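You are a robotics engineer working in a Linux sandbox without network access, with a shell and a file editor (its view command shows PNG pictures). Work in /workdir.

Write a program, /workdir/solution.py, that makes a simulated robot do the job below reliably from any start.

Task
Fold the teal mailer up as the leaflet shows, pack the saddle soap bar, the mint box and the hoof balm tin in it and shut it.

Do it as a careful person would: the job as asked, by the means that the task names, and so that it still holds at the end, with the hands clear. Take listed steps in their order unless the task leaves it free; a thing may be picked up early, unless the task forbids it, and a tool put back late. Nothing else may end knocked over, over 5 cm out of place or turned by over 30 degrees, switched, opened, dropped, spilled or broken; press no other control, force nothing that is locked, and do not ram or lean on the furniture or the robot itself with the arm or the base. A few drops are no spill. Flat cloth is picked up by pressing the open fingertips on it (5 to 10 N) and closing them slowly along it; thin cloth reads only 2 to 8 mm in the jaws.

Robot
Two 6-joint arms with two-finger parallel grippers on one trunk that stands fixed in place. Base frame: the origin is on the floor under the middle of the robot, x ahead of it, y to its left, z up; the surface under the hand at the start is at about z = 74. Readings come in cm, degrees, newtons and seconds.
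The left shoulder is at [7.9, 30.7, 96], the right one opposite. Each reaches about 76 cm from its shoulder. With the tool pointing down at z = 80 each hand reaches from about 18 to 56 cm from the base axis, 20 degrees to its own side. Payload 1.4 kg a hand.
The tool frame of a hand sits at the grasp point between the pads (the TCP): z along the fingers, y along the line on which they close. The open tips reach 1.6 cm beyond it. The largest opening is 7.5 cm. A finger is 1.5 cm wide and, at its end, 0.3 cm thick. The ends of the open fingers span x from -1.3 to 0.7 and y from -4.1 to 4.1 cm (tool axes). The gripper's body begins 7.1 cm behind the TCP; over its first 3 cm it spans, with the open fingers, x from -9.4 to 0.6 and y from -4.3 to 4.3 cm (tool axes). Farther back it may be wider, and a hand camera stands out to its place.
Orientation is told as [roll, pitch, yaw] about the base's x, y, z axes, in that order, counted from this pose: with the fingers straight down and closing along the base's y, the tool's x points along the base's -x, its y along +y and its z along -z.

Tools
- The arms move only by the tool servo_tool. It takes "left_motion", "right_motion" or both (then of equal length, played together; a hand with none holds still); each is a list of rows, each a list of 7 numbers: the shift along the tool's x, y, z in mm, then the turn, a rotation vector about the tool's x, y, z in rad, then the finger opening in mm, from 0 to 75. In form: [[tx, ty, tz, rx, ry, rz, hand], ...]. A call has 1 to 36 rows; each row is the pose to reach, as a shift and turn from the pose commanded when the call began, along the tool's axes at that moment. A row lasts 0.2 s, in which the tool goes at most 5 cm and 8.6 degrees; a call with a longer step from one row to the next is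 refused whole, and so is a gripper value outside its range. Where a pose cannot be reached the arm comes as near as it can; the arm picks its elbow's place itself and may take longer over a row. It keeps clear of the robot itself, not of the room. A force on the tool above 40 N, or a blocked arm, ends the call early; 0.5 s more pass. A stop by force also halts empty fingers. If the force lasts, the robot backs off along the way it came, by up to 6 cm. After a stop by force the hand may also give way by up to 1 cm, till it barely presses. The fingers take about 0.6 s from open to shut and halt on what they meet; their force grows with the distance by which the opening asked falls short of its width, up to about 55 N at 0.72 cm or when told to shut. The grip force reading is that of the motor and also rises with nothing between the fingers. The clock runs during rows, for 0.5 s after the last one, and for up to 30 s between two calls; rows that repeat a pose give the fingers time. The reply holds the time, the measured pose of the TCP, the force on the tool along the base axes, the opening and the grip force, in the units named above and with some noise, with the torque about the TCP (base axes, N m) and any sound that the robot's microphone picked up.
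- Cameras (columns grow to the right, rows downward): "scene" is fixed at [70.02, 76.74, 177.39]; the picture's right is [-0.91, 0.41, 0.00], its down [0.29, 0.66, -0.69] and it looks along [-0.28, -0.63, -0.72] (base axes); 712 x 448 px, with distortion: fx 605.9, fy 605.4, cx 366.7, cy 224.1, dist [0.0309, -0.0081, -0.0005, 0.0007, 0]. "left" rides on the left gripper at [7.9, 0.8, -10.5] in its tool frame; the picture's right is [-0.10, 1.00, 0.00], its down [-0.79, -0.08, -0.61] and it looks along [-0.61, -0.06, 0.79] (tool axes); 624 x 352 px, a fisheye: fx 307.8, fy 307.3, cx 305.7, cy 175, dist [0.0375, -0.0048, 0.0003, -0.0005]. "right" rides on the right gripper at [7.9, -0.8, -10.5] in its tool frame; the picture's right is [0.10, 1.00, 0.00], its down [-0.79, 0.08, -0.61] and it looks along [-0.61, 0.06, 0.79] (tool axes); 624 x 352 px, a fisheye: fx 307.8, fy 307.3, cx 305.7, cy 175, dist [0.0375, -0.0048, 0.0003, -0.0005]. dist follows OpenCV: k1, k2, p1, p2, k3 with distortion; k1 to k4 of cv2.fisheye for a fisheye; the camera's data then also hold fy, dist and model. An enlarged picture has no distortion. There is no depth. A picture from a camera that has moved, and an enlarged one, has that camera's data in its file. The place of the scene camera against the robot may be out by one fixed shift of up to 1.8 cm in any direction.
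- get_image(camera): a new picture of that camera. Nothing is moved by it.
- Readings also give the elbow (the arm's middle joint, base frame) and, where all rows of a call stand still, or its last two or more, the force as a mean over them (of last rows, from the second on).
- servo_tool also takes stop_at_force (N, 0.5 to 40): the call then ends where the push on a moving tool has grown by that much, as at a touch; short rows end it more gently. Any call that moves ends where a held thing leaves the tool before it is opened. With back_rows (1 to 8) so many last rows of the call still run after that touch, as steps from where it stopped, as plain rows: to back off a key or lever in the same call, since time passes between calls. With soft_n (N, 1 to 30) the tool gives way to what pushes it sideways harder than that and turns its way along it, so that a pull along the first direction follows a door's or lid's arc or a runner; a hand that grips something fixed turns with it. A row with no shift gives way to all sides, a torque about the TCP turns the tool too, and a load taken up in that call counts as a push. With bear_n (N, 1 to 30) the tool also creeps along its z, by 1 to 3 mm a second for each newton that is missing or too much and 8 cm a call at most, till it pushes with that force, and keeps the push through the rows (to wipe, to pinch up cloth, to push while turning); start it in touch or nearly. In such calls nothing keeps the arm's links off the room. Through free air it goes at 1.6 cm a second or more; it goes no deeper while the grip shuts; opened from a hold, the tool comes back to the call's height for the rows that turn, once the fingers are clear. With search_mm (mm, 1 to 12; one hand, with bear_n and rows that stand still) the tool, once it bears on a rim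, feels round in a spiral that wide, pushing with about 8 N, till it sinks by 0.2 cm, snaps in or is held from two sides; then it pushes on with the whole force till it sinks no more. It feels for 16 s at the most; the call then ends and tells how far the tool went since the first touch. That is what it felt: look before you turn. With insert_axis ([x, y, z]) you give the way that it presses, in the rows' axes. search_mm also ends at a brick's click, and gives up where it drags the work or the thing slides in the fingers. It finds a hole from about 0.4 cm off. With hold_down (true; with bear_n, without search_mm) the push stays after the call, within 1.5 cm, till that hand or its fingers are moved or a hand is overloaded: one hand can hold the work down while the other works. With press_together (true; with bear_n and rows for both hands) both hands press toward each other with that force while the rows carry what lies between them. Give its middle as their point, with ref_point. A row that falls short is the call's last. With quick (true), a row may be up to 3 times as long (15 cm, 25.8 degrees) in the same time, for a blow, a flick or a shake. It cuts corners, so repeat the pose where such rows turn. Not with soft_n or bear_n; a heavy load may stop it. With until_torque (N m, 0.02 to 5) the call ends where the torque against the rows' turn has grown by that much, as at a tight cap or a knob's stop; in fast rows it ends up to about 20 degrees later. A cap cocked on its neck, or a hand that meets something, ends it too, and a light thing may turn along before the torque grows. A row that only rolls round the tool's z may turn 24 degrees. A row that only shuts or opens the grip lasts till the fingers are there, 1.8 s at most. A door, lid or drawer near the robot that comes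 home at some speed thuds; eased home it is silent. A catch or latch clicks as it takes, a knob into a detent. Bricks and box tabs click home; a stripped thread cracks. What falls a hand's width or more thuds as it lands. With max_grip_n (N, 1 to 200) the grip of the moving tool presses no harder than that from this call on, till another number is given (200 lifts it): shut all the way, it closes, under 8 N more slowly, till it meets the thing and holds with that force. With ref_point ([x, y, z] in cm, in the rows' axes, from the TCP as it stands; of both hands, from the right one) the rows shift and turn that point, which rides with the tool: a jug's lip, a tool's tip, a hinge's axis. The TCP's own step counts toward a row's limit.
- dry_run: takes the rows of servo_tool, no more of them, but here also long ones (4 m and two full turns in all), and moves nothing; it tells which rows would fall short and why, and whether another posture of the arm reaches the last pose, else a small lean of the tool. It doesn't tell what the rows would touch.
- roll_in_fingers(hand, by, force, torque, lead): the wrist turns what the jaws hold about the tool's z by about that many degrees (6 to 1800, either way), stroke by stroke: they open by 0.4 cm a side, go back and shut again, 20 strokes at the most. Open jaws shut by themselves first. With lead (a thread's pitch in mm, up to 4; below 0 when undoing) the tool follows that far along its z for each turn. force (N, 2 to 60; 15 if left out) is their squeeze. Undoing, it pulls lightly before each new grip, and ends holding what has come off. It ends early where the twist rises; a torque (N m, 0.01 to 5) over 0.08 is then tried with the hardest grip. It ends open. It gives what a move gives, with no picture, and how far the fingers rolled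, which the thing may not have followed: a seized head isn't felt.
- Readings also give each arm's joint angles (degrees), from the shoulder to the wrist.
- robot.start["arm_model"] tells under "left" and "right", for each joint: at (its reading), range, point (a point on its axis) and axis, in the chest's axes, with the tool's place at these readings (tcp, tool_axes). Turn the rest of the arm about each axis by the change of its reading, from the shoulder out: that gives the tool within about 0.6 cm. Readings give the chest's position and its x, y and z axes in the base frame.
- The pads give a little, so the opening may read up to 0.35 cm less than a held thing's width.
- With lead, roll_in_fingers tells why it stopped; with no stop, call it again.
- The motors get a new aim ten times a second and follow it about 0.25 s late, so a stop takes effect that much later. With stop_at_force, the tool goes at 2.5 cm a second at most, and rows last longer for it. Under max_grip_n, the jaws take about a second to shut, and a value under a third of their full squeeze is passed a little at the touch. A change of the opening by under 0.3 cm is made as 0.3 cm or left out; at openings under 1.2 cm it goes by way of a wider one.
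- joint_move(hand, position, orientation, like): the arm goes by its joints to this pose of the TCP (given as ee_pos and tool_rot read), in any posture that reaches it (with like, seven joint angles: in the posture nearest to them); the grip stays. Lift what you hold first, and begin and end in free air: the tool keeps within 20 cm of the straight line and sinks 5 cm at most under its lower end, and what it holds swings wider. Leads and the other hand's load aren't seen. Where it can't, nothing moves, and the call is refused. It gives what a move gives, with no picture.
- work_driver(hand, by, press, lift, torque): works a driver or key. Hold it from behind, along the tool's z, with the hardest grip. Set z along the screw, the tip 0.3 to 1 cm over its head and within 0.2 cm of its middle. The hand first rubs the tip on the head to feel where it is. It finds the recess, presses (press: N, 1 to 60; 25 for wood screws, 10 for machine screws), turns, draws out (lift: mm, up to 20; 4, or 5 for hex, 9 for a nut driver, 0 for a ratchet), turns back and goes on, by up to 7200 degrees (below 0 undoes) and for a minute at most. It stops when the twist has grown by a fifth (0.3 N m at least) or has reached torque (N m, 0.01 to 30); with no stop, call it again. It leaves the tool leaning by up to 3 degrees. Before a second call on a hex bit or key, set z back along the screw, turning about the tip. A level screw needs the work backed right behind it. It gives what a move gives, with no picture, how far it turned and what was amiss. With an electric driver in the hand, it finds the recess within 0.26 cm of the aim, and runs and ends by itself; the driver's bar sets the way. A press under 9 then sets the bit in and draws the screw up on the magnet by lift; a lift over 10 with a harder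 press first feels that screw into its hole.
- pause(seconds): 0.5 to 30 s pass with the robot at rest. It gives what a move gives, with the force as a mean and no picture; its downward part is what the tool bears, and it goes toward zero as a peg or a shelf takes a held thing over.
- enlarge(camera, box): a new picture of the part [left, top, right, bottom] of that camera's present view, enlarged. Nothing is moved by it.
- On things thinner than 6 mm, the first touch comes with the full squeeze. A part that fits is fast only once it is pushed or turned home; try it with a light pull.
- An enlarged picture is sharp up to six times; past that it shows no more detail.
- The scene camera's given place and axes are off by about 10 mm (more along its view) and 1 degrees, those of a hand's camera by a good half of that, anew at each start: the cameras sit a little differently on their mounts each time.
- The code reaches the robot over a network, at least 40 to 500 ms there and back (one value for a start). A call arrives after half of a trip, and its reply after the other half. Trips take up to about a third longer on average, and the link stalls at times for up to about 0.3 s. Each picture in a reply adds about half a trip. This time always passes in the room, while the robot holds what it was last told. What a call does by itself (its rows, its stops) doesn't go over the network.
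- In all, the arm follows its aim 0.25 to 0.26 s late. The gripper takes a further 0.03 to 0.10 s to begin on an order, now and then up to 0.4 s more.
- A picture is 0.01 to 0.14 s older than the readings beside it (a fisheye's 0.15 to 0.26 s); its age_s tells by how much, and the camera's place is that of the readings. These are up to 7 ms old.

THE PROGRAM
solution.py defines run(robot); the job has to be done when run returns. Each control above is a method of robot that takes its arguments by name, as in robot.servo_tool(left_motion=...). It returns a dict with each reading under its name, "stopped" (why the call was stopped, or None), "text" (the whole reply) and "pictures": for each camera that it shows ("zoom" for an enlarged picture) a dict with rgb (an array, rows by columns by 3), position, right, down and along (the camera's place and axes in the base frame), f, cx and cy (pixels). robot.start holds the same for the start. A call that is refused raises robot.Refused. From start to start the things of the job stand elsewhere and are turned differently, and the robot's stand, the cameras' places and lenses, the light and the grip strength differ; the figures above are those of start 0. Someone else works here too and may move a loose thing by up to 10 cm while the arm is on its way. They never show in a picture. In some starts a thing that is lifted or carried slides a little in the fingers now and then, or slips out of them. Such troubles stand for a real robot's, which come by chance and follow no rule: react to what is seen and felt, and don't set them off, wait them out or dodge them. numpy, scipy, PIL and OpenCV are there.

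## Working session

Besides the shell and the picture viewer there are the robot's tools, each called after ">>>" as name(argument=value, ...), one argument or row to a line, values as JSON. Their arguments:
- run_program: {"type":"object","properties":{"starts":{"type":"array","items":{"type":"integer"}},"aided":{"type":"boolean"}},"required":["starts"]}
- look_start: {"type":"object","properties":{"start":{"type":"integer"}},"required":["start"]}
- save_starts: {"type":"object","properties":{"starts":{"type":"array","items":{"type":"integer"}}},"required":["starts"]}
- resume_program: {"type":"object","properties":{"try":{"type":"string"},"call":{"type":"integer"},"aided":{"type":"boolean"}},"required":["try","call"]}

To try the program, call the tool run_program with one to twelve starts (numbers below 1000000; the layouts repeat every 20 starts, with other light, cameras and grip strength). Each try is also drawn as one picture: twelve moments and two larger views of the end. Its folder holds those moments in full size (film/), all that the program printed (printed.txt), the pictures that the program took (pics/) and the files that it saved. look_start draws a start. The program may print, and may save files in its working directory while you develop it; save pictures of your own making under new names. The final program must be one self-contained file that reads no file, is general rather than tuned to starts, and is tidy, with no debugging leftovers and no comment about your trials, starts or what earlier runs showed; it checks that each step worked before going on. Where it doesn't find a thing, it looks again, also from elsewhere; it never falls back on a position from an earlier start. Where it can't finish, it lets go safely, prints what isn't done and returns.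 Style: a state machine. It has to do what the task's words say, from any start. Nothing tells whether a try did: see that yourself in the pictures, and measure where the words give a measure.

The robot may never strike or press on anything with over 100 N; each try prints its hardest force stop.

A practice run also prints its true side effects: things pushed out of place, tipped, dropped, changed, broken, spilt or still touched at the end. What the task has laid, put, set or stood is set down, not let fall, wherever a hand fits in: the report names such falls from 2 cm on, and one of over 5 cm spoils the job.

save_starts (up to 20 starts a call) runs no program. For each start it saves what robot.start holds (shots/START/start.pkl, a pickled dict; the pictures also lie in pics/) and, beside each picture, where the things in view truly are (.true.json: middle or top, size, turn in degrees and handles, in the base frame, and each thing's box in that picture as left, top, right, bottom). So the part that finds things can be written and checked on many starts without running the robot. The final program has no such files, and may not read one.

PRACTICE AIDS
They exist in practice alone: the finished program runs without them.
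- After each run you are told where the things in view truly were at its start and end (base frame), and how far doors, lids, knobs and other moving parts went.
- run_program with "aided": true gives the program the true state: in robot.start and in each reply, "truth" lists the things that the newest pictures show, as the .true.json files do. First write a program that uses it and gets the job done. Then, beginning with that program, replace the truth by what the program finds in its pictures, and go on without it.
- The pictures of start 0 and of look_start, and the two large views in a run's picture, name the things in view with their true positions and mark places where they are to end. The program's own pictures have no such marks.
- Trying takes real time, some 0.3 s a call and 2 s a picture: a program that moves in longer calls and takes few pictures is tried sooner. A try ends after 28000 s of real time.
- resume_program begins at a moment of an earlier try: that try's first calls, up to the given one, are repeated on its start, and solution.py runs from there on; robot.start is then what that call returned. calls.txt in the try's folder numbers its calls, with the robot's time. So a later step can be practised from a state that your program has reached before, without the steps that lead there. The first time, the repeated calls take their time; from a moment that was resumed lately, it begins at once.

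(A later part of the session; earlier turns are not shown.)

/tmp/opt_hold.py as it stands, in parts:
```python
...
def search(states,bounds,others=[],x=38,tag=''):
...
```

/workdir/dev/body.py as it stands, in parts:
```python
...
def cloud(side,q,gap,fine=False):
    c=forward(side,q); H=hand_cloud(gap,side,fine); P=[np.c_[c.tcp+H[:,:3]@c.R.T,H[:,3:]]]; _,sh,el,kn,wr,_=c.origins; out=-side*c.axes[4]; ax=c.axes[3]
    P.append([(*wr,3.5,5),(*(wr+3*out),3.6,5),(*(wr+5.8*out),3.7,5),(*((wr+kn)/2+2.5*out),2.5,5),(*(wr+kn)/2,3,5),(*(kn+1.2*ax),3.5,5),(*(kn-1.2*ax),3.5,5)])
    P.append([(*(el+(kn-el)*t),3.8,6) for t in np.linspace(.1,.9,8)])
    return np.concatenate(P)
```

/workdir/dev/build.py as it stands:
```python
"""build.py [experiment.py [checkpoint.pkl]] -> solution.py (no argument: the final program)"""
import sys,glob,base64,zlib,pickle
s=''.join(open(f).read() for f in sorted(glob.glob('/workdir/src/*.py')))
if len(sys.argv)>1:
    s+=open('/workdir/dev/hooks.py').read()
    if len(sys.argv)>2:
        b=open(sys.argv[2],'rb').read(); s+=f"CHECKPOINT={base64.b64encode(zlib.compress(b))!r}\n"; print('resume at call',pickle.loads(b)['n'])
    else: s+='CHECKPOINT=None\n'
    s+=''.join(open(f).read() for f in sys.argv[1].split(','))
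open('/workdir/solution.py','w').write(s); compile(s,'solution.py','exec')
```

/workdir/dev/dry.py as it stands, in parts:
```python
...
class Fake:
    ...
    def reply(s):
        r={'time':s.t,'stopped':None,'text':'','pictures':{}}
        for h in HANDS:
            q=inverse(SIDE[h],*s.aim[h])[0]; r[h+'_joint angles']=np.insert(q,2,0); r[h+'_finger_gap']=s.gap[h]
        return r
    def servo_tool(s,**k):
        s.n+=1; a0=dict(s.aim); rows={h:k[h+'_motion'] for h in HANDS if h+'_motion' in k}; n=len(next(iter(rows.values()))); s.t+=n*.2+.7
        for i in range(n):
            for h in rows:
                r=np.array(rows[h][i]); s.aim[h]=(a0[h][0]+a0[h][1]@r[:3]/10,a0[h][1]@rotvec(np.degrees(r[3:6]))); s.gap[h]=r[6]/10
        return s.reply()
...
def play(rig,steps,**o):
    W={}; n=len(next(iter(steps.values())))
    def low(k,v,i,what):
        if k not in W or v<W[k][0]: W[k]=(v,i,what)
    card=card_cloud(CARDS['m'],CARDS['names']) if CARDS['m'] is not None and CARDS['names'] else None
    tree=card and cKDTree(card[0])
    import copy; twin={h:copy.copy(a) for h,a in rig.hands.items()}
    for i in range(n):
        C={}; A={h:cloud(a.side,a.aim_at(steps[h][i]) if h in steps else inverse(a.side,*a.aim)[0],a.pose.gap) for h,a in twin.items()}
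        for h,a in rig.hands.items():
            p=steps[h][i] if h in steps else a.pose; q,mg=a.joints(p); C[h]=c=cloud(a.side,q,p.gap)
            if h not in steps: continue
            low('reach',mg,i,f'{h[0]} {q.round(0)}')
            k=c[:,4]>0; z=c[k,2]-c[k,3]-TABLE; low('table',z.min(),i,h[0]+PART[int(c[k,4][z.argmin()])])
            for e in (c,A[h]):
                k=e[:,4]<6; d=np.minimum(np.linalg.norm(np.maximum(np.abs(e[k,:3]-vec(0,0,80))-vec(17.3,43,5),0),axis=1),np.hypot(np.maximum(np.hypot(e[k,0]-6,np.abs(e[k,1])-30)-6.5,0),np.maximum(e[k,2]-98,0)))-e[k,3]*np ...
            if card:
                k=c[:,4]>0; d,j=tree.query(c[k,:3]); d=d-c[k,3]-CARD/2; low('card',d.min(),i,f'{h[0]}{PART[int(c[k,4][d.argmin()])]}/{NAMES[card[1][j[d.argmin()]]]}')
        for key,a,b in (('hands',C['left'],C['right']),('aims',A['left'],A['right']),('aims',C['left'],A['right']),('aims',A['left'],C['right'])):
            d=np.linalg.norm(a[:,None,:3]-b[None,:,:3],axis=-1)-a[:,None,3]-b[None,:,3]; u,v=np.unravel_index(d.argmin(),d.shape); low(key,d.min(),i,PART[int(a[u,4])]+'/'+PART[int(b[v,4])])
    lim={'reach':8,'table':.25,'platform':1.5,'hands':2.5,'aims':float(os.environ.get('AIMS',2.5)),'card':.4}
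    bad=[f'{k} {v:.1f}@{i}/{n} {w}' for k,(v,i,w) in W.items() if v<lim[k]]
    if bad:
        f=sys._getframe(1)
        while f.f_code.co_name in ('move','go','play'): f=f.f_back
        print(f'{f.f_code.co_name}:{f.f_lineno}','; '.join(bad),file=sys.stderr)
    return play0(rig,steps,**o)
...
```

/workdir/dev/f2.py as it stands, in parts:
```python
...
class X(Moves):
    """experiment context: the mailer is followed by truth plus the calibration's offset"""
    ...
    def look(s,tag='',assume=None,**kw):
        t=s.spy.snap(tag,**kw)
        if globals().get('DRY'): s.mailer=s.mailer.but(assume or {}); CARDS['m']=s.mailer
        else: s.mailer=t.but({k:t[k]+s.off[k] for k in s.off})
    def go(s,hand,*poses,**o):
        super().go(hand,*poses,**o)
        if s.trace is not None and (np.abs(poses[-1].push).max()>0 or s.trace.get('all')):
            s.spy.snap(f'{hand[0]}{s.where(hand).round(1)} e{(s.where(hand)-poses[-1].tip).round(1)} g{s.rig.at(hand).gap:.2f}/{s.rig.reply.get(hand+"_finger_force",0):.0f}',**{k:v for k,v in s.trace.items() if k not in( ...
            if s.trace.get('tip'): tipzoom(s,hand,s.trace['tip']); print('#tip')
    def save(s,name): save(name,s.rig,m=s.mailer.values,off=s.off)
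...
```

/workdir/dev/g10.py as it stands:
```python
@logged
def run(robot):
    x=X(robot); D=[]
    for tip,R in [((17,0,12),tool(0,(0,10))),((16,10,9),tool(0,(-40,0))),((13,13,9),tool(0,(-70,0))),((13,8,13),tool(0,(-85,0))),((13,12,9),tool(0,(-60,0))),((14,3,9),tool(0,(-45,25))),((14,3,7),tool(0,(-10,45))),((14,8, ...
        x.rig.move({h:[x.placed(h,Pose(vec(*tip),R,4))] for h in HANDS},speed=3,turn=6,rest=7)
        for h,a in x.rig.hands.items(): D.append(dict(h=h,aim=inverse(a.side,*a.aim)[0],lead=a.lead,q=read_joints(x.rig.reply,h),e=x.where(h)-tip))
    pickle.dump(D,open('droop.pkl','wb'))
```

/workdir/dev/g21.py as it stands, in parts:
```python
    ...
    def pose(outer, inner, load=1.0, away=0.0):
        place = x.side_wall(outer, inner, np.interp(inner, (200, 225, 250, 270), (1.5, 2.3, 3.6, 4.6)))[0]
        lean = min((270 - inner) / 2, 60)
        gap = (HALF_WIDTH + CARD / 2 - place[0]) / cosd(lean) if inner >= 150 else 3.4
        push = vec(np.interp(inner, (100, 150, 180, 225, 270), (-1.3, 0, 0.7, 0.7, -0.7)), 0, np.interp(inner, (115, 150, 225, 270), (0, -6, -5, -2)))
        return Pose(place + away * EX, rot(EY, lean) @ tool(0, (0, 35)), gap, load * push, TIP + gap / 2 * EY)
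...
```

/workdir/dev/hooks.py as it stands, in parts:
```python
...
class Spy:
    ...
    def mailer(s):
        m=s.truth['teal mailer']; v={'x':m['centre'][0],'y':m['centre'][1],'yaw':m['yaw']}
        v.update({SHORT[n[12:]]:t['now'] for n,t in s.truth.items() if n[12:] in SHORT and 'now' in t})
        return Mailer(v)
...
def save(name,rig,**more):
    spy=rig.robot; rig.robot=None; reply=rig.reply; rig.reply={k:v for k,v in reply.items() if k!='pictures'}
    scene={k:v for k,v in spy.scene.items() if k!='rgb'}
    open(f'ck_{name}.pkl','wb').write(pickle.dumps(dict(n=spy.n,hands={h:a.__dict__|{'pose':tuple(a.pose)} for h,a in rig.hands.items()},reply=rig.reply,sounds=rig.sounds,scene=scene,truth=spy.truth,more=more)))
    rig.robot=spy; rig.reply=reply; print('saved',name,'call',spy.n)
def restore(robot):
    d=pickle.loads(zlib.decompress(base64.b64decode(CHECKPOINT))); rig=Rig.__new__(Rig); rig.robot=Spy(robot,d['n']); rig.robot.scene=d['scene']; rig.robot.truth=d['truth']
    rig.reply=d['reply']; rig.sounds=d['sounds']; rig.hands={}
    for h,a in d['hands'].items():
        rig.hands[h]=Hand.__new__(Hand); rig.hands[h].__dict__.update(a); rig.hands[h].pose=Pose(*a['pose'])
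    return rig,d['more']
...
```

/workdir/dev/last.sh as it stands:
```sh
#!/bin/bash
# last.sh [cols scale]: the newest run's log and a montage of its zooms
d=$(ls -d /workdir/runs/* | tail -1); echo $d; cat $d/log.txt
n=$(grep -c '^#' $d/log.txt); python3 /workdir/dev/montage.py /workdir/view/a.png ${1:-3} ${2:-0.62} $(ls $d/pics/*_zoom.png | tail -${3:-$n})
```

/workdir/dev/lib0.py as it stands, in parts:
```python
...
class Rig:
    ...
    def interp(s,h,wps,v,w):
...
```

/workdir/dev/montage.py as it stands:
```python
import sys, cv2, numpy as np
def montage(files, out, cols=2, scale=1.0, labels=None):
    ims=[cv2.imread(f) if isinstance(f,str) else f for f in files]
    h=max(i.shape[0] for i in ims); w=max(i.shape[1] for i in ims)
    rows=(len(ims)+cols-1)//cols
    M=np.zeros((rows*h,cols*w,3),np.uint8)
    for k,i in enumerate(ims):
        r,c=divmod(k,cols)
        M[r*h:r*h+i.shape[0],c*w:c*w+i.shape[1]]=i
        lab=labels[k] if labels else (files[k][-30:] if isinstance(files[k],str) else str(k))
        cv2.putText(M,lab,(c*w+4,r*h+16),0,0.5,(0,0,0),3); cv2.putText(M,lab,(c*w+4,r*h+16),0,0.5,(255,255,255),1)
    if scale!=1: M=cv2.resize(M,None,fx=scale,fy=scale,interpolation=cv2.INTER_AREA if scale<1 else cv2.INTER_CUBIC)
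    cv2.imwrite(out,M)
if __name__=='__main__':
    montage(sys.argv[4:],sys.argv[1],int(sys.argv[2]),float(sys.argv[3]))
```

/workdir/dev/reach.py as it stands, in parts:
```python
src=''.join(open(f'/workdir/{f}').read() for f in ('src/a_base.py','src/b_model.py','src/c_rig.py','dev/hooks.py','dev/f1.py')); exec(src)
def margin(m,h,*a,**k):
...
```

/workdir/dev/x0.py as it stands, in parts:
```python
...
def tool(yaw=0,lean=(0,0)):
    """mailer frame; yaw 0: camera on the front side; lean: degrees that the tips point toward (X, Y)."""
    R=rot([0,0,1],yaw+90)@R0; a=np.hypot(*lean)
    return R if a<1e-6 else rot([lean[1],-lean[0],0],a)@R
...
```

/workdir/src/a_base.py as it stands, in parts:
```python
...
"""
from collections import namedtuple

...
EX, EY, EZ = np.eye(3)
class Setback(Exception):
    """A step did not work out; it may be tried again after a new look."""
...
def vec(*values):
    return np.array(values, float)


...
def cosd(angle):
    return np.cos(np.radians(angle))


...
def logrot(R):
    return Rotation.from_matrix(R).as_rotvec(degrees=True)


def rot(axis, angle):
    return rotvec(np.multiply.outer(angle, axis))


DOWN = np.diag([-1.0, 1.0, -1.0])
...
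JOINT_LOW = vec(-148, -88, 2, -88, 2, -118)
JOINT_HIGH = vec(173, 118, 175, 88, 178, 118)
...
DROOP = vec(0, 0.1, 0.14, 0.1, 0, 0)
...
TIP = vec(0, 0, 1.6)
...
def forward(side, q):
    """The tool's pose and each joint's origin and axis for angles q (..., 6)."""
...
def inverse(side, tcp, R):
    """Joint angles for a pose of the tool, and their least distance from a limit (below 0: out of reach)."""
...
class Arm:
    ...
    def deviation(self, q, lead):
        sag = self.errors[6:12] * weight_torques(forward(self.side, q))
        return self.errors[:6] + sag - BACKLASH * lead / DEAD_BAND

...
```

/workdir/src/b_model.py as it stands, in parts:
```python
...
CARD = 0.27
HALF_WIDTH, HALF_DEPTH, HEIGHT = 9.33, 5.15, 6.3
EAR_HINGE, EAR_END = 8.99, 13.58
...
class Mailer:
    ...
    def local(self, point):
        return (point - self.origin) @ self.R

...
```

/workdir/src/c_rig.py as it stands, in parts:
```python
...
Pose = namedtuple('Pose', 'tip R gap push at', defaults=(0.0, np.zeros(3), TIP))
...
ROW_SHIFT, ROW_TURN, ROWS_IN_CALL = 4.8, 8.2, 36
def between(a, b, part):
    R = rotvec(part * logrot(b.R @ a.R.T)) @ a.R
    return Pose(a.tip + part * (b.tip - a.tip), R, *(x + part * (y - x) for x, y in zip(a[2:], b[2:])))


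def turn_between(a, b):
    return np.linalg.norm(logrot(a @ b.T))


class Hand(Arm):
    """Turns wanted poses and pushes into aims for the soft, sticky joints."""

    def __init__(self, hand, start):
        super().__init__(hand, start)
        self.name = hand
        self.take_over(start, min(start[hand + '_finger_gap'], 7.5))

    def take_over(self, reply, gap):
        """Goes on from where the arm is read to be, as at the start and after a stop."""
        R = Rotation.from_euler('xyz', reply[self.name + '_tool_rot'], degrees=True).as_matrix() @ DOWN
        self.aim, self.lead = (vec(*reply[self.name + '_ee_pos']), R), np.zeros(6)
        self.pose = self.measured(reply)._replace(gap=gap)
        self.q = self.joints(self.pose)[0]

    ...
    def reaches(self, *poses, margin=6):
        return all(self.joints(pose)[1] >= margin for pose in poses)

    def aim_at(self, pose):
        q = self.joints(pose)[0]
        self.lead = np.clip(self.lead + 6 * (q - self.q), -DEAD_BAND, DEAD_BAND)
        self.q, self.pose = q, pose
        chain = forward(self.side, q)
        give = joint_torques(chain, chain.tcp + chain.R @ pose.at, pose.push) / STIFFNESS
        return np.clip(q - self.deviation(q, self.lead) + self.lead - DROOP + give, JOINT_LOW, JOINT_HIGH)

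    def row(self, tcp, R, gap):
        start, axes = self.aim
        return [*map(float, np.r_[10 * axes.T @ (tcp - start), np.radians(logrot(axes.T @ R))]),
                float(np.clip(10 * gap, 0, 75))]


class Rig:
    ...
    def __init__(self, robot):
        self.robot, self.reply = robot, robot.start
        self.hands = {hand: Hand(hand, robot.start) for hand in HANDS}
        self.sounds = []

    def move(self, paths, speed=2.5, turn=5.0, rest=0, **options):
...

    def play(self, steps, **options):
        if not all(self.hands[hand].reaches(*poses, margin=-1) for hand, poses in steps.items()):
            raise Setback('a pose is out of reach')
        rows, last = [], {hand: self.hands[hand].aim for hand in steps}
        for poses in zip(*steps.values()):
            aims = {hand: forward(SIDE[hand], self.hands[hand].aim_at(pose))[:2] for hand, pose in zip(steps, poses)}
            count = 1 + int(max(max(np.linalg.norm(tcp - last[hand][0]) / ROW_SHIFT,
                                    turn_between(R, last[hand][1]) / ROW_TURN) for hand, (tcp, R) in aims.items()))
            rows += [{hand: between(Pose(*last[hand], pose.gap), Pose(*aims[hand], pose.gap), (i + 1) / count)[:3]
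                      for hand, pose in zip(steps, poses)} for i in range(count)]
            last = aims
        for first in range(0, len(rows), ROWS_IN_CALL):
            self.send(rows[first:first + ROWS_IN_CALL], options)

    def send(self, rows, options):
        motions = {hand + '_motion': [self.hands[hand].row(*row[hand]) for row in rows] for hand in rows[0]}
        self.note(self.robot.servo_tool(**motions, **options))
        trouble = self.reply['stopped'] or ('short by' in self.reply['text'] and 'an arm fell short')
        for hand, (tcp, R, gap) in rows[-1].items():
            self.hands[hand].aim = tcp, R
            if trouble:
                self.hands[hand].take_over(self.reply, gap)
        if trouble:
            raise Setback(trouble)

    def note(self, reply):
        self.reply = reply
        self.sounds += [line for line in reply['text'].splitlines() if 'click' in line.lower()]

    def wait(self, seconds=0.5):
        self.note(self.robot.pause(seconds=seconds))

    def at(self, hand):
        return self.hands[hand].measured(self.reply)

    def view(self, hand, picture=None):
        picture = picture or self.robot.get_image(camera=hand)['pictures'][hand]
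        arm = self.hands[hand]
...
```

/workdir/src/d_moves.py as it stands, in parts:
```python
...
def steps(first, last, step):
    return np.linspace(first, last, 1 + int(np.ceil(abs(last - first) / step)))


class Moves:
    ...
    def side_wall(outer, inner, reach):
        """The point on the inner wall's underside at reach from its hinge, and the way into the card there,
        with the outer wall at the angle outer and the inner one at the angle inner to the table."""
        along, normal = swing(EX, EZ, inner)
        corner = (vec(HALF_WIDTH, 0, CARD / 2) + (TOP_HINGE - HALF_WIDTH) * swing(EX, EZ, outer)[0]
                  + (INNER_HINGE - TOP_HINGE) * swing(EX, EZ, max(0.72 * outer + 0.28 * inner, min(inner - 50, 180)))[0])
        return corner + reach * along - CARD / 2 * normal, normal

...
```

```bash
cd /workdir
python3 - <<'E'
s=open('src/c_rig.py').read()
a=s.index('    def play(self'); b=s.index('    def note(')
s=s[:a]+'''    def play(self, steps, **options):
        if not all(self.hands[hand].reaches(*poses, margin=-1) for hand, poses in steps.items()):
            raise Setback('a pose is out of reach')
        aims = [{hand: self.hands[hand].aim_at(pose) for hand, pose in zip(steps, poses)}
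                for poses in zip(*steps.values())]
        while aims:
            aims = self.send(aims, options)

    def send(self, aims, options):
        """Sends as many of the aims as fit into one call and gives those that are still to go."""
        before = {hand: arm.aim for hand, arm in self.hands.items()}
        rows, last = [], before
        for aim in aims:
            count = 1 + int(max(max(np.linalg.norm(pose.tip - last[hand].tip) / ROW_SHIFT,
                                    turn_between(pose.R, last[hand].R) / ROW_TURN) for hand, pose in aim.items()))
            rows += [{hand: between(last[hand], pose, (i + 1) / count) for hand, pose in aim.items()}
                     for i in range(count)]
            last = aim
        sent = rows[:ROWS_IN_CALL]
        self.note(self.robot.servo_tool(**options, **{hand + '_motion': [self.hands[hand].row(row[hand]) for row in sent]
                                                      for hand in sent[0]}))
        for hand, aim in sent[-1].items():
            self.hands[hand].aim = aim
        trouble = self.reply['stopped'] or ('short by' in self.reply['text'] and 'an arm fell short')
        if not trouble:
            return rows[ROWS_IN_CALL:]
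        self.adrift = True
        row = re.search(r'row (\\d+)', trouble)
        if row and 'left the tool' in trouble:
            for hand, arm in self.hands.items():
                arm.aim = read_pose(self.reply, hand, arm.aim.gap)
            return [{**before, **aim} for aim in rows[min(int(row[1]), len(sent)) - 1:]]
        for arm in self.hands.values():
            arm.take_over(self.reply, arm.aim.gap)
        raise Setback(trouble)

'''+s[b:]
s=s.replace('''        R = Rotation.from_euler('xyz', reply[self.name + '_tool_rot'], degrees=True).as_matrix() @ DOWN
        self.aim, self.lead = (vec(*reply[self.name + '_ee_pos']), R), np.zeros(6)
''','''        self.aim, self.lead = read_pose(reply, self.name, gap), np.zeros(6)
''')
s=s.replace('''class Hand(Arm):''','''def read_pose(reply, hand, gap):
    R = Rotation.from_euler('xyz', reply[hand + '_tool_rot'], degrees=True).as_matrix() @ DOWN
    return Pose(vec(*reply[hand + '_ee_pos']), R, gap)


class Hand(Arm):''')
s=s.replace('''        return np.clip(q - self.deviation(q, self.lead) + self.lead - DROOP + give, JOINT_LOW, JOINT_HIGH)

    def row(self, tcp, R, gap):
        start, axes = self.aim
        return [*map(float, np.r_[10 * axes.T @ (tcp - start), np.radians(logrot(axes.T @ R))]),
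                float(np.clip(10 * gap, 0, 75))]
''','''        q = np.clip(q - self.deviation(q, self.lead) + self.lead - DROOP + give, JOINT_LOW, JOINT_HIGH)
        return Pose(*forward(self.side, q)[:2], pose.gap)

    def row(self, aim):
        shift, turn = self.aim.R.T @ (aim.tip - self.aim.tip), logrot(self.aim.R.T @ aim.R)
        return [*map(float, np.r_[10 * shift, np.radians(turn), np.clip(10 * aim.gap, 0, 75)])]
''')
s=s.replace('''    def aim_at(self, pose):
''','''    def aim_at(self, pose):
        """The pose of the TCP to ask for, so that the tool takes up this pose and pushes as it tells."""
''')
s=s.replace("        self.sounds = []\n","        self.sounds, self.adrift = [], True\n")
open('src/c_rig.py','w').write(s)
s=open('src/a_base.py').read()
s=s.replace('from collections import','import re\nfrom collections import'); open('src/a_base.py','w').write(s)
s=open('dev/hooks.py').read()
s=s.replace("a.__dict__|{'pose':tuple(a.pose)}","a.__dict__|{'pose':tuple(a.pose),'aim':tuple(a.aim)[:2]}")
s=s.replace("rig.hands[h].pose=Pose(*a['pose'])","rig.hands[h].pose=Pose(*a['pose']); rig.hands[h].aim=Pose(*a['aim'],a['pose'][2]); rig.adrift=False")
open('dev/hooks.py','w').write(s)
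s=open('dev/dry.py').read()
s=s.replace("cloud(a.side,a.aim_at(steps[h][i]) if h in steps else inverse(a.side,*a.aim)[0],a.pose.gap)","cloud(a.side,inverse(a.side,*(a.aim_at(steps[h][i]) if h in steps else a.aim)[:2])[0],a.pose.gap)")
open('dev/dry.py','w').write(s)
E
python3 dev/build.py dev/f2.py,dev/g21.py runs/044_start7/ck_raised.pkl && CARDS='lid,tuck' python3 dev/dry.py
```

```text
resume at call 137
time 44
okrun:929 platform 1.2@5/9 rcamera
run:930 platform 1.1@3/7 rcamera
run:933 platform 1.4@3/6 rcamera
run:934 platform 1.4@0/6 rcamera
```

>>> resume_program(
  try="044_start7",
  call=137,
  aided=true,
)

```text
start 7: the program ran to its end; ended at 353 s after 18 calls; force stops 0; side effects: prize box right side is still touched; prize box right inner is still touched; prize box right dust is still touched; picture: runs/047_start7/film.png
truly, at the start (base frame, cm): teal mailer middle [38.3, -1.0, 74.1], turned -90.0 degrees; saddle soap bar middle [64.7, 21.2, 74.9], turned -48.0 degrees; teal mailer inside top [38.7, -1.0, 74.3], turned -90.0 degrees; mint box middle [52.5, 30.1, 74.8], turned 78.0 degrees; hoof balm tin middle [36.5, -51.7, 74.9], turned 162.0 degrees; teal mailer right front ear middle [30.0, -12.2, 74.1], turned to -0.0 degrees (shut 90.0, open 0.0); teal mailer right outer wall middle [38.2, -13.5, 74.1], turned to -0.0 degrees (shut 90.0, open 0.0); teal mailer right wall top middle [38.2, -17.0, 74.1], turned to -0.0 degrees (shut 90.0, open 0.0); teal mailer left front ear middle [30.2, 10.3, 74.1], turned to -0.0 degrees (shut 90.0, open 0.0); teal mailer front wall middle [30.0, -1.0, 74.1], turned to 0.0 degrees (shut 90.0, open 0.0); teal mailer right inner wall middle [38.2, -20.4, 74.1], turned to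 -0.0 degrees (shut 90.0, open 0.0); teal mailer left outer wall middle [38.3, 11.5, 74.1], turned to -0.0 degrees (shut 90.0, open 0.0); teal mailer left wall top middle [38.3, 15.0, 74.1], turned to -0.0 degrees (shut 90.0, open 0.0); teal mailer left inner wall middle [38.4, 18.4, 74.1], turned to -0.0 degrees (shut 90.0, open 0.0); teal mailer right back ear middle [46.4, -12.3, 74.1], turned to 0.0 degrees (shut 90.0, open 0.0); teal mailer left back ear middle [46.5, 10.2, 74.1], turned to 0.0 degrees (shut 90.0, open 0.0)
truly, at the end (base frame, cm): teal mailer middle [33.7, -2.3, 74.3], turned -81.0 degrees; saddle soap bar middle [64.7, 21.2, 74.9], turned -48.0 degrees; teal mailer inside top [34.1, -2.2, 74.4], turned -81.0 degrees; mint box middle [52.5, 30.1, 74.8], turned 78.0 degrees; hoof balm tin middle [36.5, -51.7, 74.9], turned 162.0 degrees; teal mailer right inner wall middle [35.1, -10.8, 77.8], turned to 118.9 degrees (shut 90.0, open 0.0); teal mailer right outer wall middle [35.2, -11.5, 77.4], turned to 90.4 degrees (shut 90.0, open 0.0); teal mailer right front ear middle [32.2, -11.6, 77.5], turned to 90.0 degrees (shut 90.0, open 0.0); teal mailer right wall top middle [35.3, -11.1, 80.7], turned to 60.7 degrees (shut 90.0, open 0.0); teal mailer right back ear middle [38.1, -10.7, 77.3], turned to 90.0 degrees (shut 90.0, open 0.0); teal mailer left lid wing middle [37.8, 9.0, 85.4], turned to 1.2 degrees (shut 90.0, open 0.0); teal mailer left back ear middle [38.4, 9.5, 77.1], turned to -31.1 degrees (shut 90.0, open 0.0); teal mailer right lid wing middle [40.3, -11.7, 85.5], turned to 23.2 degrees (shut 90.0, open 0.0); teal mailer front wall middle [28.5, -3.1, 77.5], turned to 87.1 degrees (shut 90.0, open 0.0); teal mailer back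 wall middle [38.9, -1.4, 77.3], turned to 88.6 degrees (shut 90.0, open 0.0); teal mailer lid middle [39.5, -1.3, 85.4], turned to -2.4 degrees (shut 90.0, open 0.0)
truly, parts that move: teal mailer right front ear turns from 90 (shut) to 0 (open) degrees: -0 at the start, -0 to 96.8 on the way, 90 at the end; teal mailer right outer wall turns from 90 (shut) to 0 (open) degrees: -0 at the start, -0 to 90.4 on the way, 90.4 at the end; teal mailer right wall top turns from 90 (shut) to 0 (open) degrees: -0 at the start, -0 to 66.7 on the way, 60.7 at the end; teal mailer left front ear turns from 90 (shut) to 0 (open) degrees: -0 at the start, -8.9 to -0 on the way, -8.9 at the end; teal mailer front wall turns from 90 (shut) to 0 (open) degrees: 0 at the start, 0 to 89.8 on the way, 87.1 at the end; teal mailer right inner wall turns from 90 (shut) to 0 (open) degrees: -0 at the start, -0 to 119.4 on the way, 118.9 at the end; teal mailer left outer wall turns from 90 (shut) to 0 (open) degrees: -0 at the start, -0 to 0.6 on the way, 0.3 at the end; teal mailer left wall top turns from 90 (shut) to 0 (open) degrees: -0 at the start, -0.3 to -0 on the way, -0.3 at the end
```

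```bash
cd /workdir; dev/last.sh 4 0.52
```

```text
/workdir/runs/047_start7
#142 t328 pinched M(38.1,-0.2,-89) tilt0 front=89 back=79 tuck~-2 lfe=-9 lbe~-32 rfe=90 rbe=90 rw=48 ro=90 rt=66 ri=108 ? lid,tuck
   ! 143 stopped in row 8 (right hand): the held thing left the tool; the commanded pose is now the measured one ['stopped in row 8 (right hand): the held thing left the tool; the commanded pose is now the measured one']
#148 t344 upright M(37.3,-0.3,-84) tilt3 front=88 back=80 tuck~-2 lfe~-9 lbe=-32 lw=3 rfe=90 rbe=90 rw=48 ro=90 rt=63 ri=115 ? tuck
saved pinched call 148
#150 t346 high M(36.8,-1.3,-84) tilt10 front=87 back=89 tuck~-2 lfe~-9 lbe=-31 lw=4 rfe=90 rbe=90 rw=43 ro=90 rt=59 ri=115 ? lid,tuck
#152 t348 squeeze M(35.9,-1.5,-83) tilt11 front=87 back=89 tuck~-2 lfe~-9 lbe=-31 lw=1 rfe=90 rbe=90 rw=42 ro=90 rt=60 ri=119 ? tuck
#154 t351 14 [ 9.44 -1.46  3.1 ] M(33.8,-2.2,-81) tilt6 front=87 back=89 lid=-1 tuck~-2 lfe~-9 lbe=-31 lw=1 rfe=90 rbe=90 rw=32 ro=90 rt=61 ri=119 ? tuck
   ! 155 None ["right hand out of reach, approached as far as the arm can: row 2 (row 2: the arm would meet the robot's body; short by 0.5 cm and 0.0 degrees)"]
bot)
         ~~~~^^^^^^^
  File "solution.py", line 930, in run
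    x.go(hand,P(2.5,.8,14),speed=.5,rest=3); x.look(f'14 {x.where(hand)}',**tr)
    ~~~~^^^^^^^^^^^^^^^^^^^^^^^^^^^^^^^^^^^
  File "solution.py", line 903, in go
    super().go(hand,*poses,**o)
    ~~~~~~~~~~^^^^^^^^^^^^^^^^^
  File "solution.py", line 612, in go
    self.rig.move({hand: [self.placed(hand, pose) for pose in poses]}, **options)
    ~~~~~~~~~~~~~^^^^^^^^^^^^^^^^^^^^^^^^^^^^^^^^^^^^^^^^^^^^^^^^^^^^^^^^^^^^^^^^
  File "solution.py", line 525, in move
    self.play({hand: poses + poses[-1:] * rest for hand, poses in steps.items()}, **options)
    ~~~~~~~~~^^^^^^^^^^^^^^^^^^^^^^^^^^^^^^^^^^^^^^^^^^^^^^^^^^^^^^^^^^^^^^^^^^^^^^^^^^^^^^^
  File "solution.py", line 533, in play
    aims = self.send(aims, options)
  File "solution.py", line 561, in send
    raise Setback(trouble)
<run_path>.Setback: an arm fell short
```

View /workdir/view/a.png

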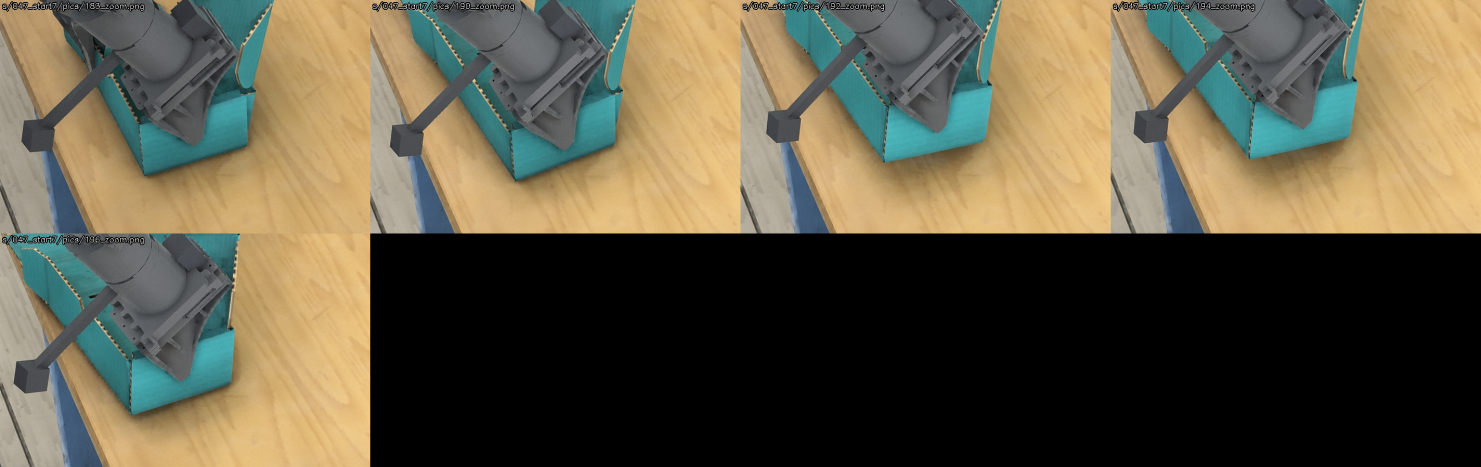

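```bash
cd /workdir; cat > dev/g23.py <<'E'
@logged
def run(robot):
    x=X(robot); hand='right'; tr=dict(at=(7,0,4),half=11)
    def pose(outer, inner, load=1.0, away=0.0):
        place = x.side_wall(outer, inner, np.interp(inner, (200, 225, 250, 270), (1.5, 2.3, 3.6, 4.0)))[0]+EY*np.interp(inner,(200,270),(0,3.2))
        lean = min((270 - inner) / 2, 60)
        gap = (HALF_WIDTH + CARD / 2 - place[0]) / cosd(lean) if inner >= 150 else 3.4
        push = vec(np.interp(inner, (100, 150, 180, 225, 270), (-1.3, 0, 0.7, 0.7, -0.7)), 0, np.interp(inner, (115, 150, 225, 270), (0, -6, -5, -2)))
        return Pose(place + away * EX, rot(EY, lean) @ tool(0, (0, np.interp(inner,(200,270),(35,48)))), gap, load * push, TIP + gap / 2 * EY)
    x.go(hand, pose(48, 75, 0, 4), rest=1)
    x.go(hand, pose(48, 75, 0), pose(70, 95), pose(89, 115), speed=1.2, rest=2)
    x.go(hand, *(pose(90, inner) for inner in steps(122, 262, 8)), speed=0.6, turn=4, rest=2)
    def P(z,gap,f=0,y=3.2,lean=48): return Pose(vec(EAR_HINGE,y,z),tool(0,(0,lean)),gap,-f*EZ,TIP if f<3 else vec(.6,0,-7.1))
    def Q(z,gap,f=0,y=3.2,lean=48):
        p=P(z,gap,f,y,lean); return p._replace(tip=p.tip+p.R@(p.at-TIP))
    x.go(hand,P(2.2,1.3),rest=3); x.look('pinched',{'back':80},**tr); x.save('pinched')
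    for z,g,f in ((1.2,1.3,6),(1,1.3,12),(1,1.3,20),(1,1.0,20),(1,0,20)):
        x.go(hand,Q(z,g,f),speed=.5,rest=3); x.look(f'palm f{f} g{x.rig.at(hand).gap} {x.mailer.local(x.rig.at(hand).tip)}',**tr)
    x.go(hand,Q(1,3.5,12),rest=4); x.look(f'open',**tr)
    x.go(hand,P(2,3.5),P(8,3.5),rest=4); x.look(f'off',**tr)
E
python3 dev/build.py dev/f2.py,dev/g23.py runs/044_start7/ck_raised.pkl && CARDS='lid,tuck' python3 dev/dry.py
```

```text
resume at call 137
time 27
ok
```

>>> resume_program(
  try="044_start7",
  call=137,
  aided=true,
)

```text
start 7: the program ran to its end; ended at 337 s after 10 calls; force stops 1, the hardest at 40 N; side effects: prize box front is still touched; prize box right side is still touched; prize box right inner is still touched; prize box right roll is still touched; picture: runs/048_start7/film.png
truly, at the start (base frame, cm): teal mailer middle [38.3, -1.0, 74.1], turned -90.0 degrees; saddle soap bar middle [64.7, 21.2, 74.9], turned -48.0 degrees; teal mailer inside top [38.7, -1.0, 74.3], turned -90.0 degrees; mint box middle [52.5, 30.1, 74.8], turned 78.0 degrees; hoof balm tin middle [36.5, -51.7, 74.9], turned 162.0 degrees; teal mailer right front ear middle [30.0, -12.2, 74.1], turned to -0.0 degrees (shut 90.0, open 0.0); teal mailer right outer wall middle [38.2, -13.5, 74.1], turned to -0.0 degrees (shut 90.0, open 0.0); teal mailer right wall top middle [38.2, -17.0, 74.1], turned to -0.0 degrees (shut 90.0, open 0.0); teal mailer left front ear middle [30.2, 10.3, 74.1], turned to -0.0 degrees (shut 90.0, open 0.0); teal mailer front wall middle [30.0, -1.0, 74.1], turned to 0.0 degrees (shut 90.0, open 0.0); teal mailer right inner wall middle [38.2, -20.4, 74.1], turned to -0.0 degrees (shut 90.0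, open 0.0); teal mailer left outer wall middle [38.3, 11.5, 74.1], turned to -0.0 degrees (shut 90.0, open 0.0); teal mailer left wall top middle [38.3, 15.0, 74.1], turned to -0.0 degrees (shut 90.0, open 0.0); teal mailer left inner wall middle [38.4, 18.4, 74.1], turned to -0.0 degrees (shut 90.0, open 0.0); teal mailer right back ear middle [46.4, -12.3, 74.1], turned to 0.0 degrees (shut 90.0, open 0.0); teal mailer left back ear middle [46.5, 10.2, 74.1], turned to 0.0 degrees (shut 90.0, open 0.0)
truly, at the end (base frame, cm): teal mailer middle [38.5, 0.0, 74.1], turned -87.0 degrees; saddle soap bar middle [64.7, 21.2, 74.9], turned -48.0 degrees; teal mailer inside top [38.9, 0.1, 74.3], turned -87.0 degrees; mint box middle [52.5, 30.1, 74.8], turned 78.0 degrees; hoof balm tin middle [36.5, -51.7, 74.9], turned 162.0 degrees; teal mailer right outer wall middle [39.1, -9.3, 77.3], turned to 90.0 degrees (shut 90.0, open 0.0); teal mailer right inner wall middle [39.0, -8.6, 77.7], turned to 112.3 degrees (shut 90.0, open 0.0); teal mailer right front ear middle [36.1, -9.1, 77.2], turned to 89.6 degrees (shut 90.0, open 0.0); teal mailer right back ear middle [42.5, -8.7, 77.5], turned to 89.8 degrees (shut 90.0, open 0.0); teal mailer right wall top middle [39.0, -8.9, 80.6], turned to 66.3 degrees (shut 90.0, open 0.0); teal mailer left front ear middle [32.3, 10.9, 77.2], turned to -8.9 degrees (shut 90.0, open 0.0); teal mailer front wall middle [33.3, -0.3, 77.3], turned to 89.3 degrees (shut 90.0, open 0.0); teal mailer left outer wall middle [37.7, 12.5, 74.2], turned to 0.6 degrees (shut 90.0, open 0.0); teal mailer right lid wing middle [44.5, -9.3, 85.6], turned to 49.4 degrees (shut 90.0, open 0.0); teal mailer back wall middle [44.2, 0.4, 77.3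], turned to 80.5 degrees (shut 90.0, open 0.0); teal mailer left wall top middle [37.5, 16.0, 74.2], turned to -0.3 degrees (shut 90.0, open 0.0)
truly, parts that move: teal mailer right front ear turns from 90 (shut) to 0 (open) degrees: -0 at the start, -0 to 96.8 on the way, 89.6 at the end; teal mailer right outer wall turns from 90 (shut) to 0 (open) degrees: -0 at the start, -0 to 90.2 on the way, 90 at the end; teal mailer right wall top turns from 90 (shut) to 0 (open) degrees: -0 at the start, -0 to 66.3 on the way, 66.3 at the end; teal mailer left front ear turns from 90 (shut) to 0 (open) degrees: -0 at the start, -8.9 to -0 on the way, -8.9 at the end; teal mailer front wall turns from 90 (shut) to 0 (open) degrees: 0 at the start, 0 to 89.8 on the way, 89.3 at the end; teal mailer right inner wall turns from 90 (shut) to 0 (open) degrees: -0 at the start, -0 to 112.8 on the way, 112.3 at the end; teal mailer left outer wall turns from 90 (shut) to 0 (open) degrees: -0 at the start, -0 to 0.6 on the way, 0.6 at the end; teal mailer left wall top turns from 90 (shut) to 0 (open) degrees: -0 at the start, -0.3 to -0 on the way, -0.3 at the end
```

```bash
cd /workdir; dev/last.sh 4 0.52 | cut -c1-230
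```

```text
/workdir/runs/048_start7
#142 t330 pinched M(38.2,-0.1,-88) tilt0 front=89 back=79 tuck~-2 lfe=-9 lbe~-32 rfe=90 rbe=90 rw=49 ro=90 rt=65 ri=113 ? lid,tuck
saved pinched call 142
#144 t332 palm f6 g1.44 [8.46 1.66 1.34] M(38.4,0.0,-87) tilt0 front=89 back=80 tuck~-2 lfe=-9 lbe~-32 rfe=90 rbe=90 rw=49 ro=90 rt=63 ri=112 ? lid,tuck
#146 t334 palm f12 g1.17 [8.84 1.21 0.93] M(38.5,0.0,-87) tilt0 front=89 back=80 tuck~-2 lfe=-9 lbe~-32 rfe=90 rbe=90 rw=49 ro=90 rt=66 ri=113 ? lid,tuck
   ! 147 stopped in row 5 (right hand): the force on the tool passed its limit at 40 N (the readings are from after the stop); the commanded pose is now the measured one []
**tr)
    ~~~~^^^^^^^^^^^^^^^^^^^^^^^^^^^^^^^
  File "solution.py", line 903, in go
    super().go(hand,*poses,**o)
    ~~~~~~~~~~^^^^^^^^^^^^^^^^^
  File "solution.py", line 612, in go
    self.rig.move({hand: [self.placed(hand, pose) for pose in poses]}, **options)
    ~~~~~~~~~~~~~^^^^^^^^^^^^^^^^^^^^^^^^^^^^^^^^^^^^^^^^^^^^^^^^^^^^^^^^^^^^^^^^
  File "solution.py", line 525, in move
    self.play({hand: poses + poses[-1:] * rest for hand, poses in steps.items()}, **options)
    ~~~~~~~~~^^^^^^^^^^^^^^^^^^^^^^^^^^^^^^^^^^^^^^^^^^^^^^^^^^^^^^^^^^^^^^^^^^^^^^^^^^^^^^^
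  File "solution.py", line 533, in play
    aims = self.send(aims, options)
  File "solution.py", line 561, in send
    raise Setback(trouble)
<run_path>.Setback: stopped in row 5 (right hand): the force on the tool passed its limit at 40 N (the readings are from after the stop); the commanded pose is now the measured one
```

View /workdir/view/a.png

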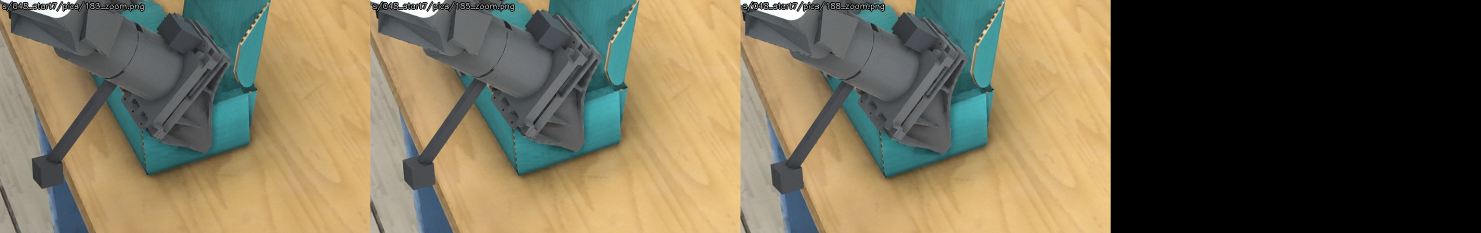

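```bash
cd /workdir
grep -n "scoop_wing\|hold(" dev/g[3-9].py dev/g10.py | cut -c1-220 | head -12; cat runs/021_start7/log.txt | cut -c1-160; ls runs/017_start7 runs/021_start7 | grep ck
```

```text
dev/g5.py:5:    x.hold('left',18.8,0); x.go('right',Pose(vec(14,-11,10),tool(70,(-10,10)),0),Pose(vec(2,-12.5,6),tool(90,(0,8)),0)); x.look('held'); x.save('square'); x.trace=dict(at=(0,-5,2),half=13)
dev/g6.py:3:    x=X(robot); x.go('right',Pose(vec(9,-11,6),tool(90,(-27,12)),4)); x.let_go('left',2); x.hold('left',4.5,1,24,above=2.5)
dev/g6.py:7:    x.let_go('left',4); x.hold('left',18.8,0,above=4)
dev/g7.py:3:    x=X(robot); x.go('right',Pose(vec(9,-11,6),tool(90,(-27,12)),4)); x.let_go('left',2); x.hold('left',7,0,24,above=2.5); x.look(assume={'front':0}); x.save('held')
dev/g8.py:3:    x=X(robot); x.let_go('left',2); x.hold('left',4.5,.5,24,above=2.5); x.look(assume={'front':0}); x.save('held')
#44 t0  M(38.3,-1.0,-90) tilt0 
down [14.   17.21  0.08]
push [13.26 17.05  0.03]
[12.47 17.11  3.1 ]
#49 t0 40 M(38.3,-1.0,-90) tilt0 rw=34
#52 t0 rest M(38.3,-1.0,-90) tilt0 rw=14
saved wing call 52
#55 t0 90 M(38.3,-1.0,-90) tilt0 rw=44
#57 t0 rest M(38.3,-1.0,-90) tilt0 rw=20
 616, in run
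    try: body(robot)
         ~~~~^^^^^^^
  File "solution.py", line 675, in run
    x.go(right=[q(10.7,6),q(11.3,z),q(11.3,z,(0,0,-1.5))],speed=.8,rest=4); sn(f'back {z}')
    ~~~~^^^^^^^^^^^^^^^^^^^^^^^^^^^^^^^^^^^^^^^^^^^^^^^^^^^^^^^^^^^^^^^^^^
  File "solution.py", line 646, in go
    def go(s,left=None,right=None,**kw): s.rig.move({h:p for h,p in (('left',left),('right',right)) if p is not None},**kw)
                                         ~~~~~~~~~~^^^^^^^^^^^^^^^^^^^^^^^^^^^^^^^^^^^^^^^^^^^^^^^^^^^^^^^^^^^^^^^^^^^^^^^^
  File "solution.py", line 519, in move
    self.play({hand: poses + poses[-1:] * rest for hand, poses in steps.items()}, **options)
    ~~~~~~~~~^^^^^^^^^^^^^^^^^^^^^^^^^^^^^^^^^^^^^^^^^^^^^^^^^^^^^^^^^^^^^^^^^^^^^^^^^^^^^^^
  File "solution.py", line 523, in play
    raise Setback('a pose is out of reach')
<run_path>.Setback: a pose is out of reach

ck_cal.pkl
ck_wing.pkl
```

```bash
cd /workdir; grep -n "def run" -A12 runs/021_start7/solution.py | grep -v CHECKPOINT | cut -c1-260 | tail -14; cat dev/f1.py; cat dev/build.py
```

```text
--
660:def run(robot):
661-    x=X(robot); x.press('left',(-1,1),tool(-90,(30,0)),6,22); x.snap()
662-    Y=17.4; E=13.5; H=8.21; L=E-H; at=(0,-3.75,1.6); R=tool(0,(-8,10)); N=6; zc=.2
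663-    p=lambda X_,z,f=(0,0,0):x.P((X_,Y,z),R,7.5,f,at)
664-    arc=lambda a,n=N:p(H+L*cosd(a),zc+L*sind(a),-n*vec(cosd(a),0,sind(a))+min(a/20,1)*.7*(n>0)*vec(-sind(a),0,cosd(a)))
665-    sn=lambda t:x.snap(t,at=(8,14,2),half=11)
666-    x.go(right=[p(E+.8,5)]); x.go(right=[p(E+.8,1),p(E+.8,zc),p(E+.8,zc,(0,0,-3))],speed=.6,rest=2); zc=x.tip('right')[2]; print('down',x.tip('right'))
667-    x.go(right=[p(E,zc,(-2,0,-3)),p(E,zc,(-N-2,0,-3))],speed=.3,rest=2); print('push',x.tip('right'))
668-    x.go(right=[arc(a) for a in range(0,41,4)],speed=.4,rest=2); print(x.tip('right')); sn('40'); tipzoom(x,'right',45)
669-    x.go(right=[arc(40,0),p(E+1.5,4)],speed=1,rest=2); sn('rest'); x.save('wing')
670-    R=tool(0,(-30,10)); q=lambda X_,z,f=(0,0,0):x.P((X_,Y,z),R,0,f)
671-    x.go(right=[q(17,5),q(15,.7)]); x.go(right=[q(12,.7),q(9.5,2.5),q(8.6,3.5)],speed=.7,rest=4); sn('90')
672-    x.go(right=[q(12,3),q(15,1.5),q(16,7)],speed=1,rest=1); sn('rest')
def P(m,tip,R,gap=0.,push=(0,0,0),at=TIP):
    R=m.R@R; return Pose(m.world(tip)-R@(np.array(at,float)-TIP),R,gap,m.R@np.array(push,float),np.array(at,float))
VIEWS=[((12,-4,16),0,(0,0)),((5,0,8),0,(-30,0)),((10,3,10),60,(0,0)),((8,0,8),80,(-40,0)),((6,-5,9),45,(-18,18)),((6,6,10),0,(0,25)),((3,-2,8),-45,(0,5)),((8,-11,8),0,(0,30)),((16,0,7),20,(10,0))]
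def mir(s,tip,yaw,lean): return (s*tip[0],tip[1],tip[2]),tool(s*yaw,(s*lean[0],lean[1]))
def standby(m,h): return P(m,*mir(SIDE[h],(25,-6,18),0,(0,0)))
def calibration(rig,m):
    rig.move({h:[standby(m,h)] for h in HANDS}); V=[]
    for h in HANDS:
        for v in VIEWS:
            rig.move({h:[P(m,*mir(SIDE[h],*v),gap=7.5)]},speed=3,turn=6,rest=5); V.append(rig.view(h))
        rig.move({h:[standby(m,h)]},speed=3,turn=6)
    n=[fit_camera(v,m) for v in V]; print(np.array(n)); V=[v for v,k in zip(V,n) if k>40]
    m,mis=calibrate(rig.hands,V,m); print(m['x'],m['y'],m['yaw'],mis)
    for h in HANDS: print(rig.hands[h].errors)
    rig.wait(1)
    for h,a in rig.hands.items(): a.pose=a.measured(rig.reply)._replace(gap=a.pose.gap); a.q=a.joints(a.pose)[0]
    return m
class X:
    """experiment context: the mailer is followed by truth plus the calibration's offset"""
    def __init__(s,robot):
        s.rig,more=restore(robot); s.spy=s.rig.robot; s.m=Mailer(more['m']); t=s.spy.mailer()
        s.off=more.get('off') or {k:s.m[k]-t[k] for k in ('x','y','yaw')}
    def snap(s,tag='',**kw):
        t=s.spy.snap(tag,**kw); s.m=t.but({k:t[k]+s.off[k] for k in s.off}); return s.m
    def P(s,*a,**k): return P(s.m,*a,**k)
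    def go(s,left=None,right=None,**kw): s.rig.move({h:p for h,p in (('left',left),('right',right)) if p is not None},**kw)
    def rep(s,h,tag=''): report(s.rig,s.m,h,tag)
    def tip(s,h):
        p=s.rig.at(h); return s.m.local(p.tip+p.R@(s.rig.hands[h].pose.at-TIP))
    def save(s,name): save(name,s.rig,m=s.m.values,off=s.off)
    def press(s,h,xy,R,gap=0,n=20,above=6):
        p=lambda z,f=0:s.P((*xy,z),R,gap,(0,0,-f))
        s.go(**{h:[p(above)]}); s.go(**{h:[p(1.2),p(.4),p(.4,n)]},speed=1.2,rest=1)
    def lift(s,h,up=6):
        p=s.rig.hands[h].pose._replace(push=np.zeros(3)); s.go(**{h:[p,p._replace(tip=p.tip+up*EZ)]})
def tipzoom(x,h,half=30):
    a=x.rig.hands[h]; p=a.seat[1].T@(a.pose.at-a.seat[0]); off=np.hypot(*p[:2]); u,v=vec(306,175)+308*p[:2]/off*np.arctan2(off,p[2])
    x.spy.enlarge(camera=h,box=[int(u-half*1.5),int(v-half),int(u+half*1.5),int(v+half)])
"""build.py [experiment.py [checkpoint.pkl]] -> solution.py (no argument: the final program)"""
import sys,glob,base64,zlib,pickle
s=''.join(open(f).read() for f in sorted(glob.glob('/workdir/src/*.py')))
if len(sys.argv)>1:
    s+=open('/workdir/dev/hooks.py').read()
    if len(sys.argv)>2:
        b=open(sys.argv[2],'rb').read(); s+=f"CHECKPOINT={base64.b64encode(zlib.compress(b))!r}\n"; print('resume at call',pickle.loads(b)['n'])
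    else: s+='CHECKPOINT=None\n'
    s+=''.join(open(f).read() for f in sys.argv[1].split(','))
open('/workdir/solution.py','w').write(s); compile(s,'solution.py','exec')
```

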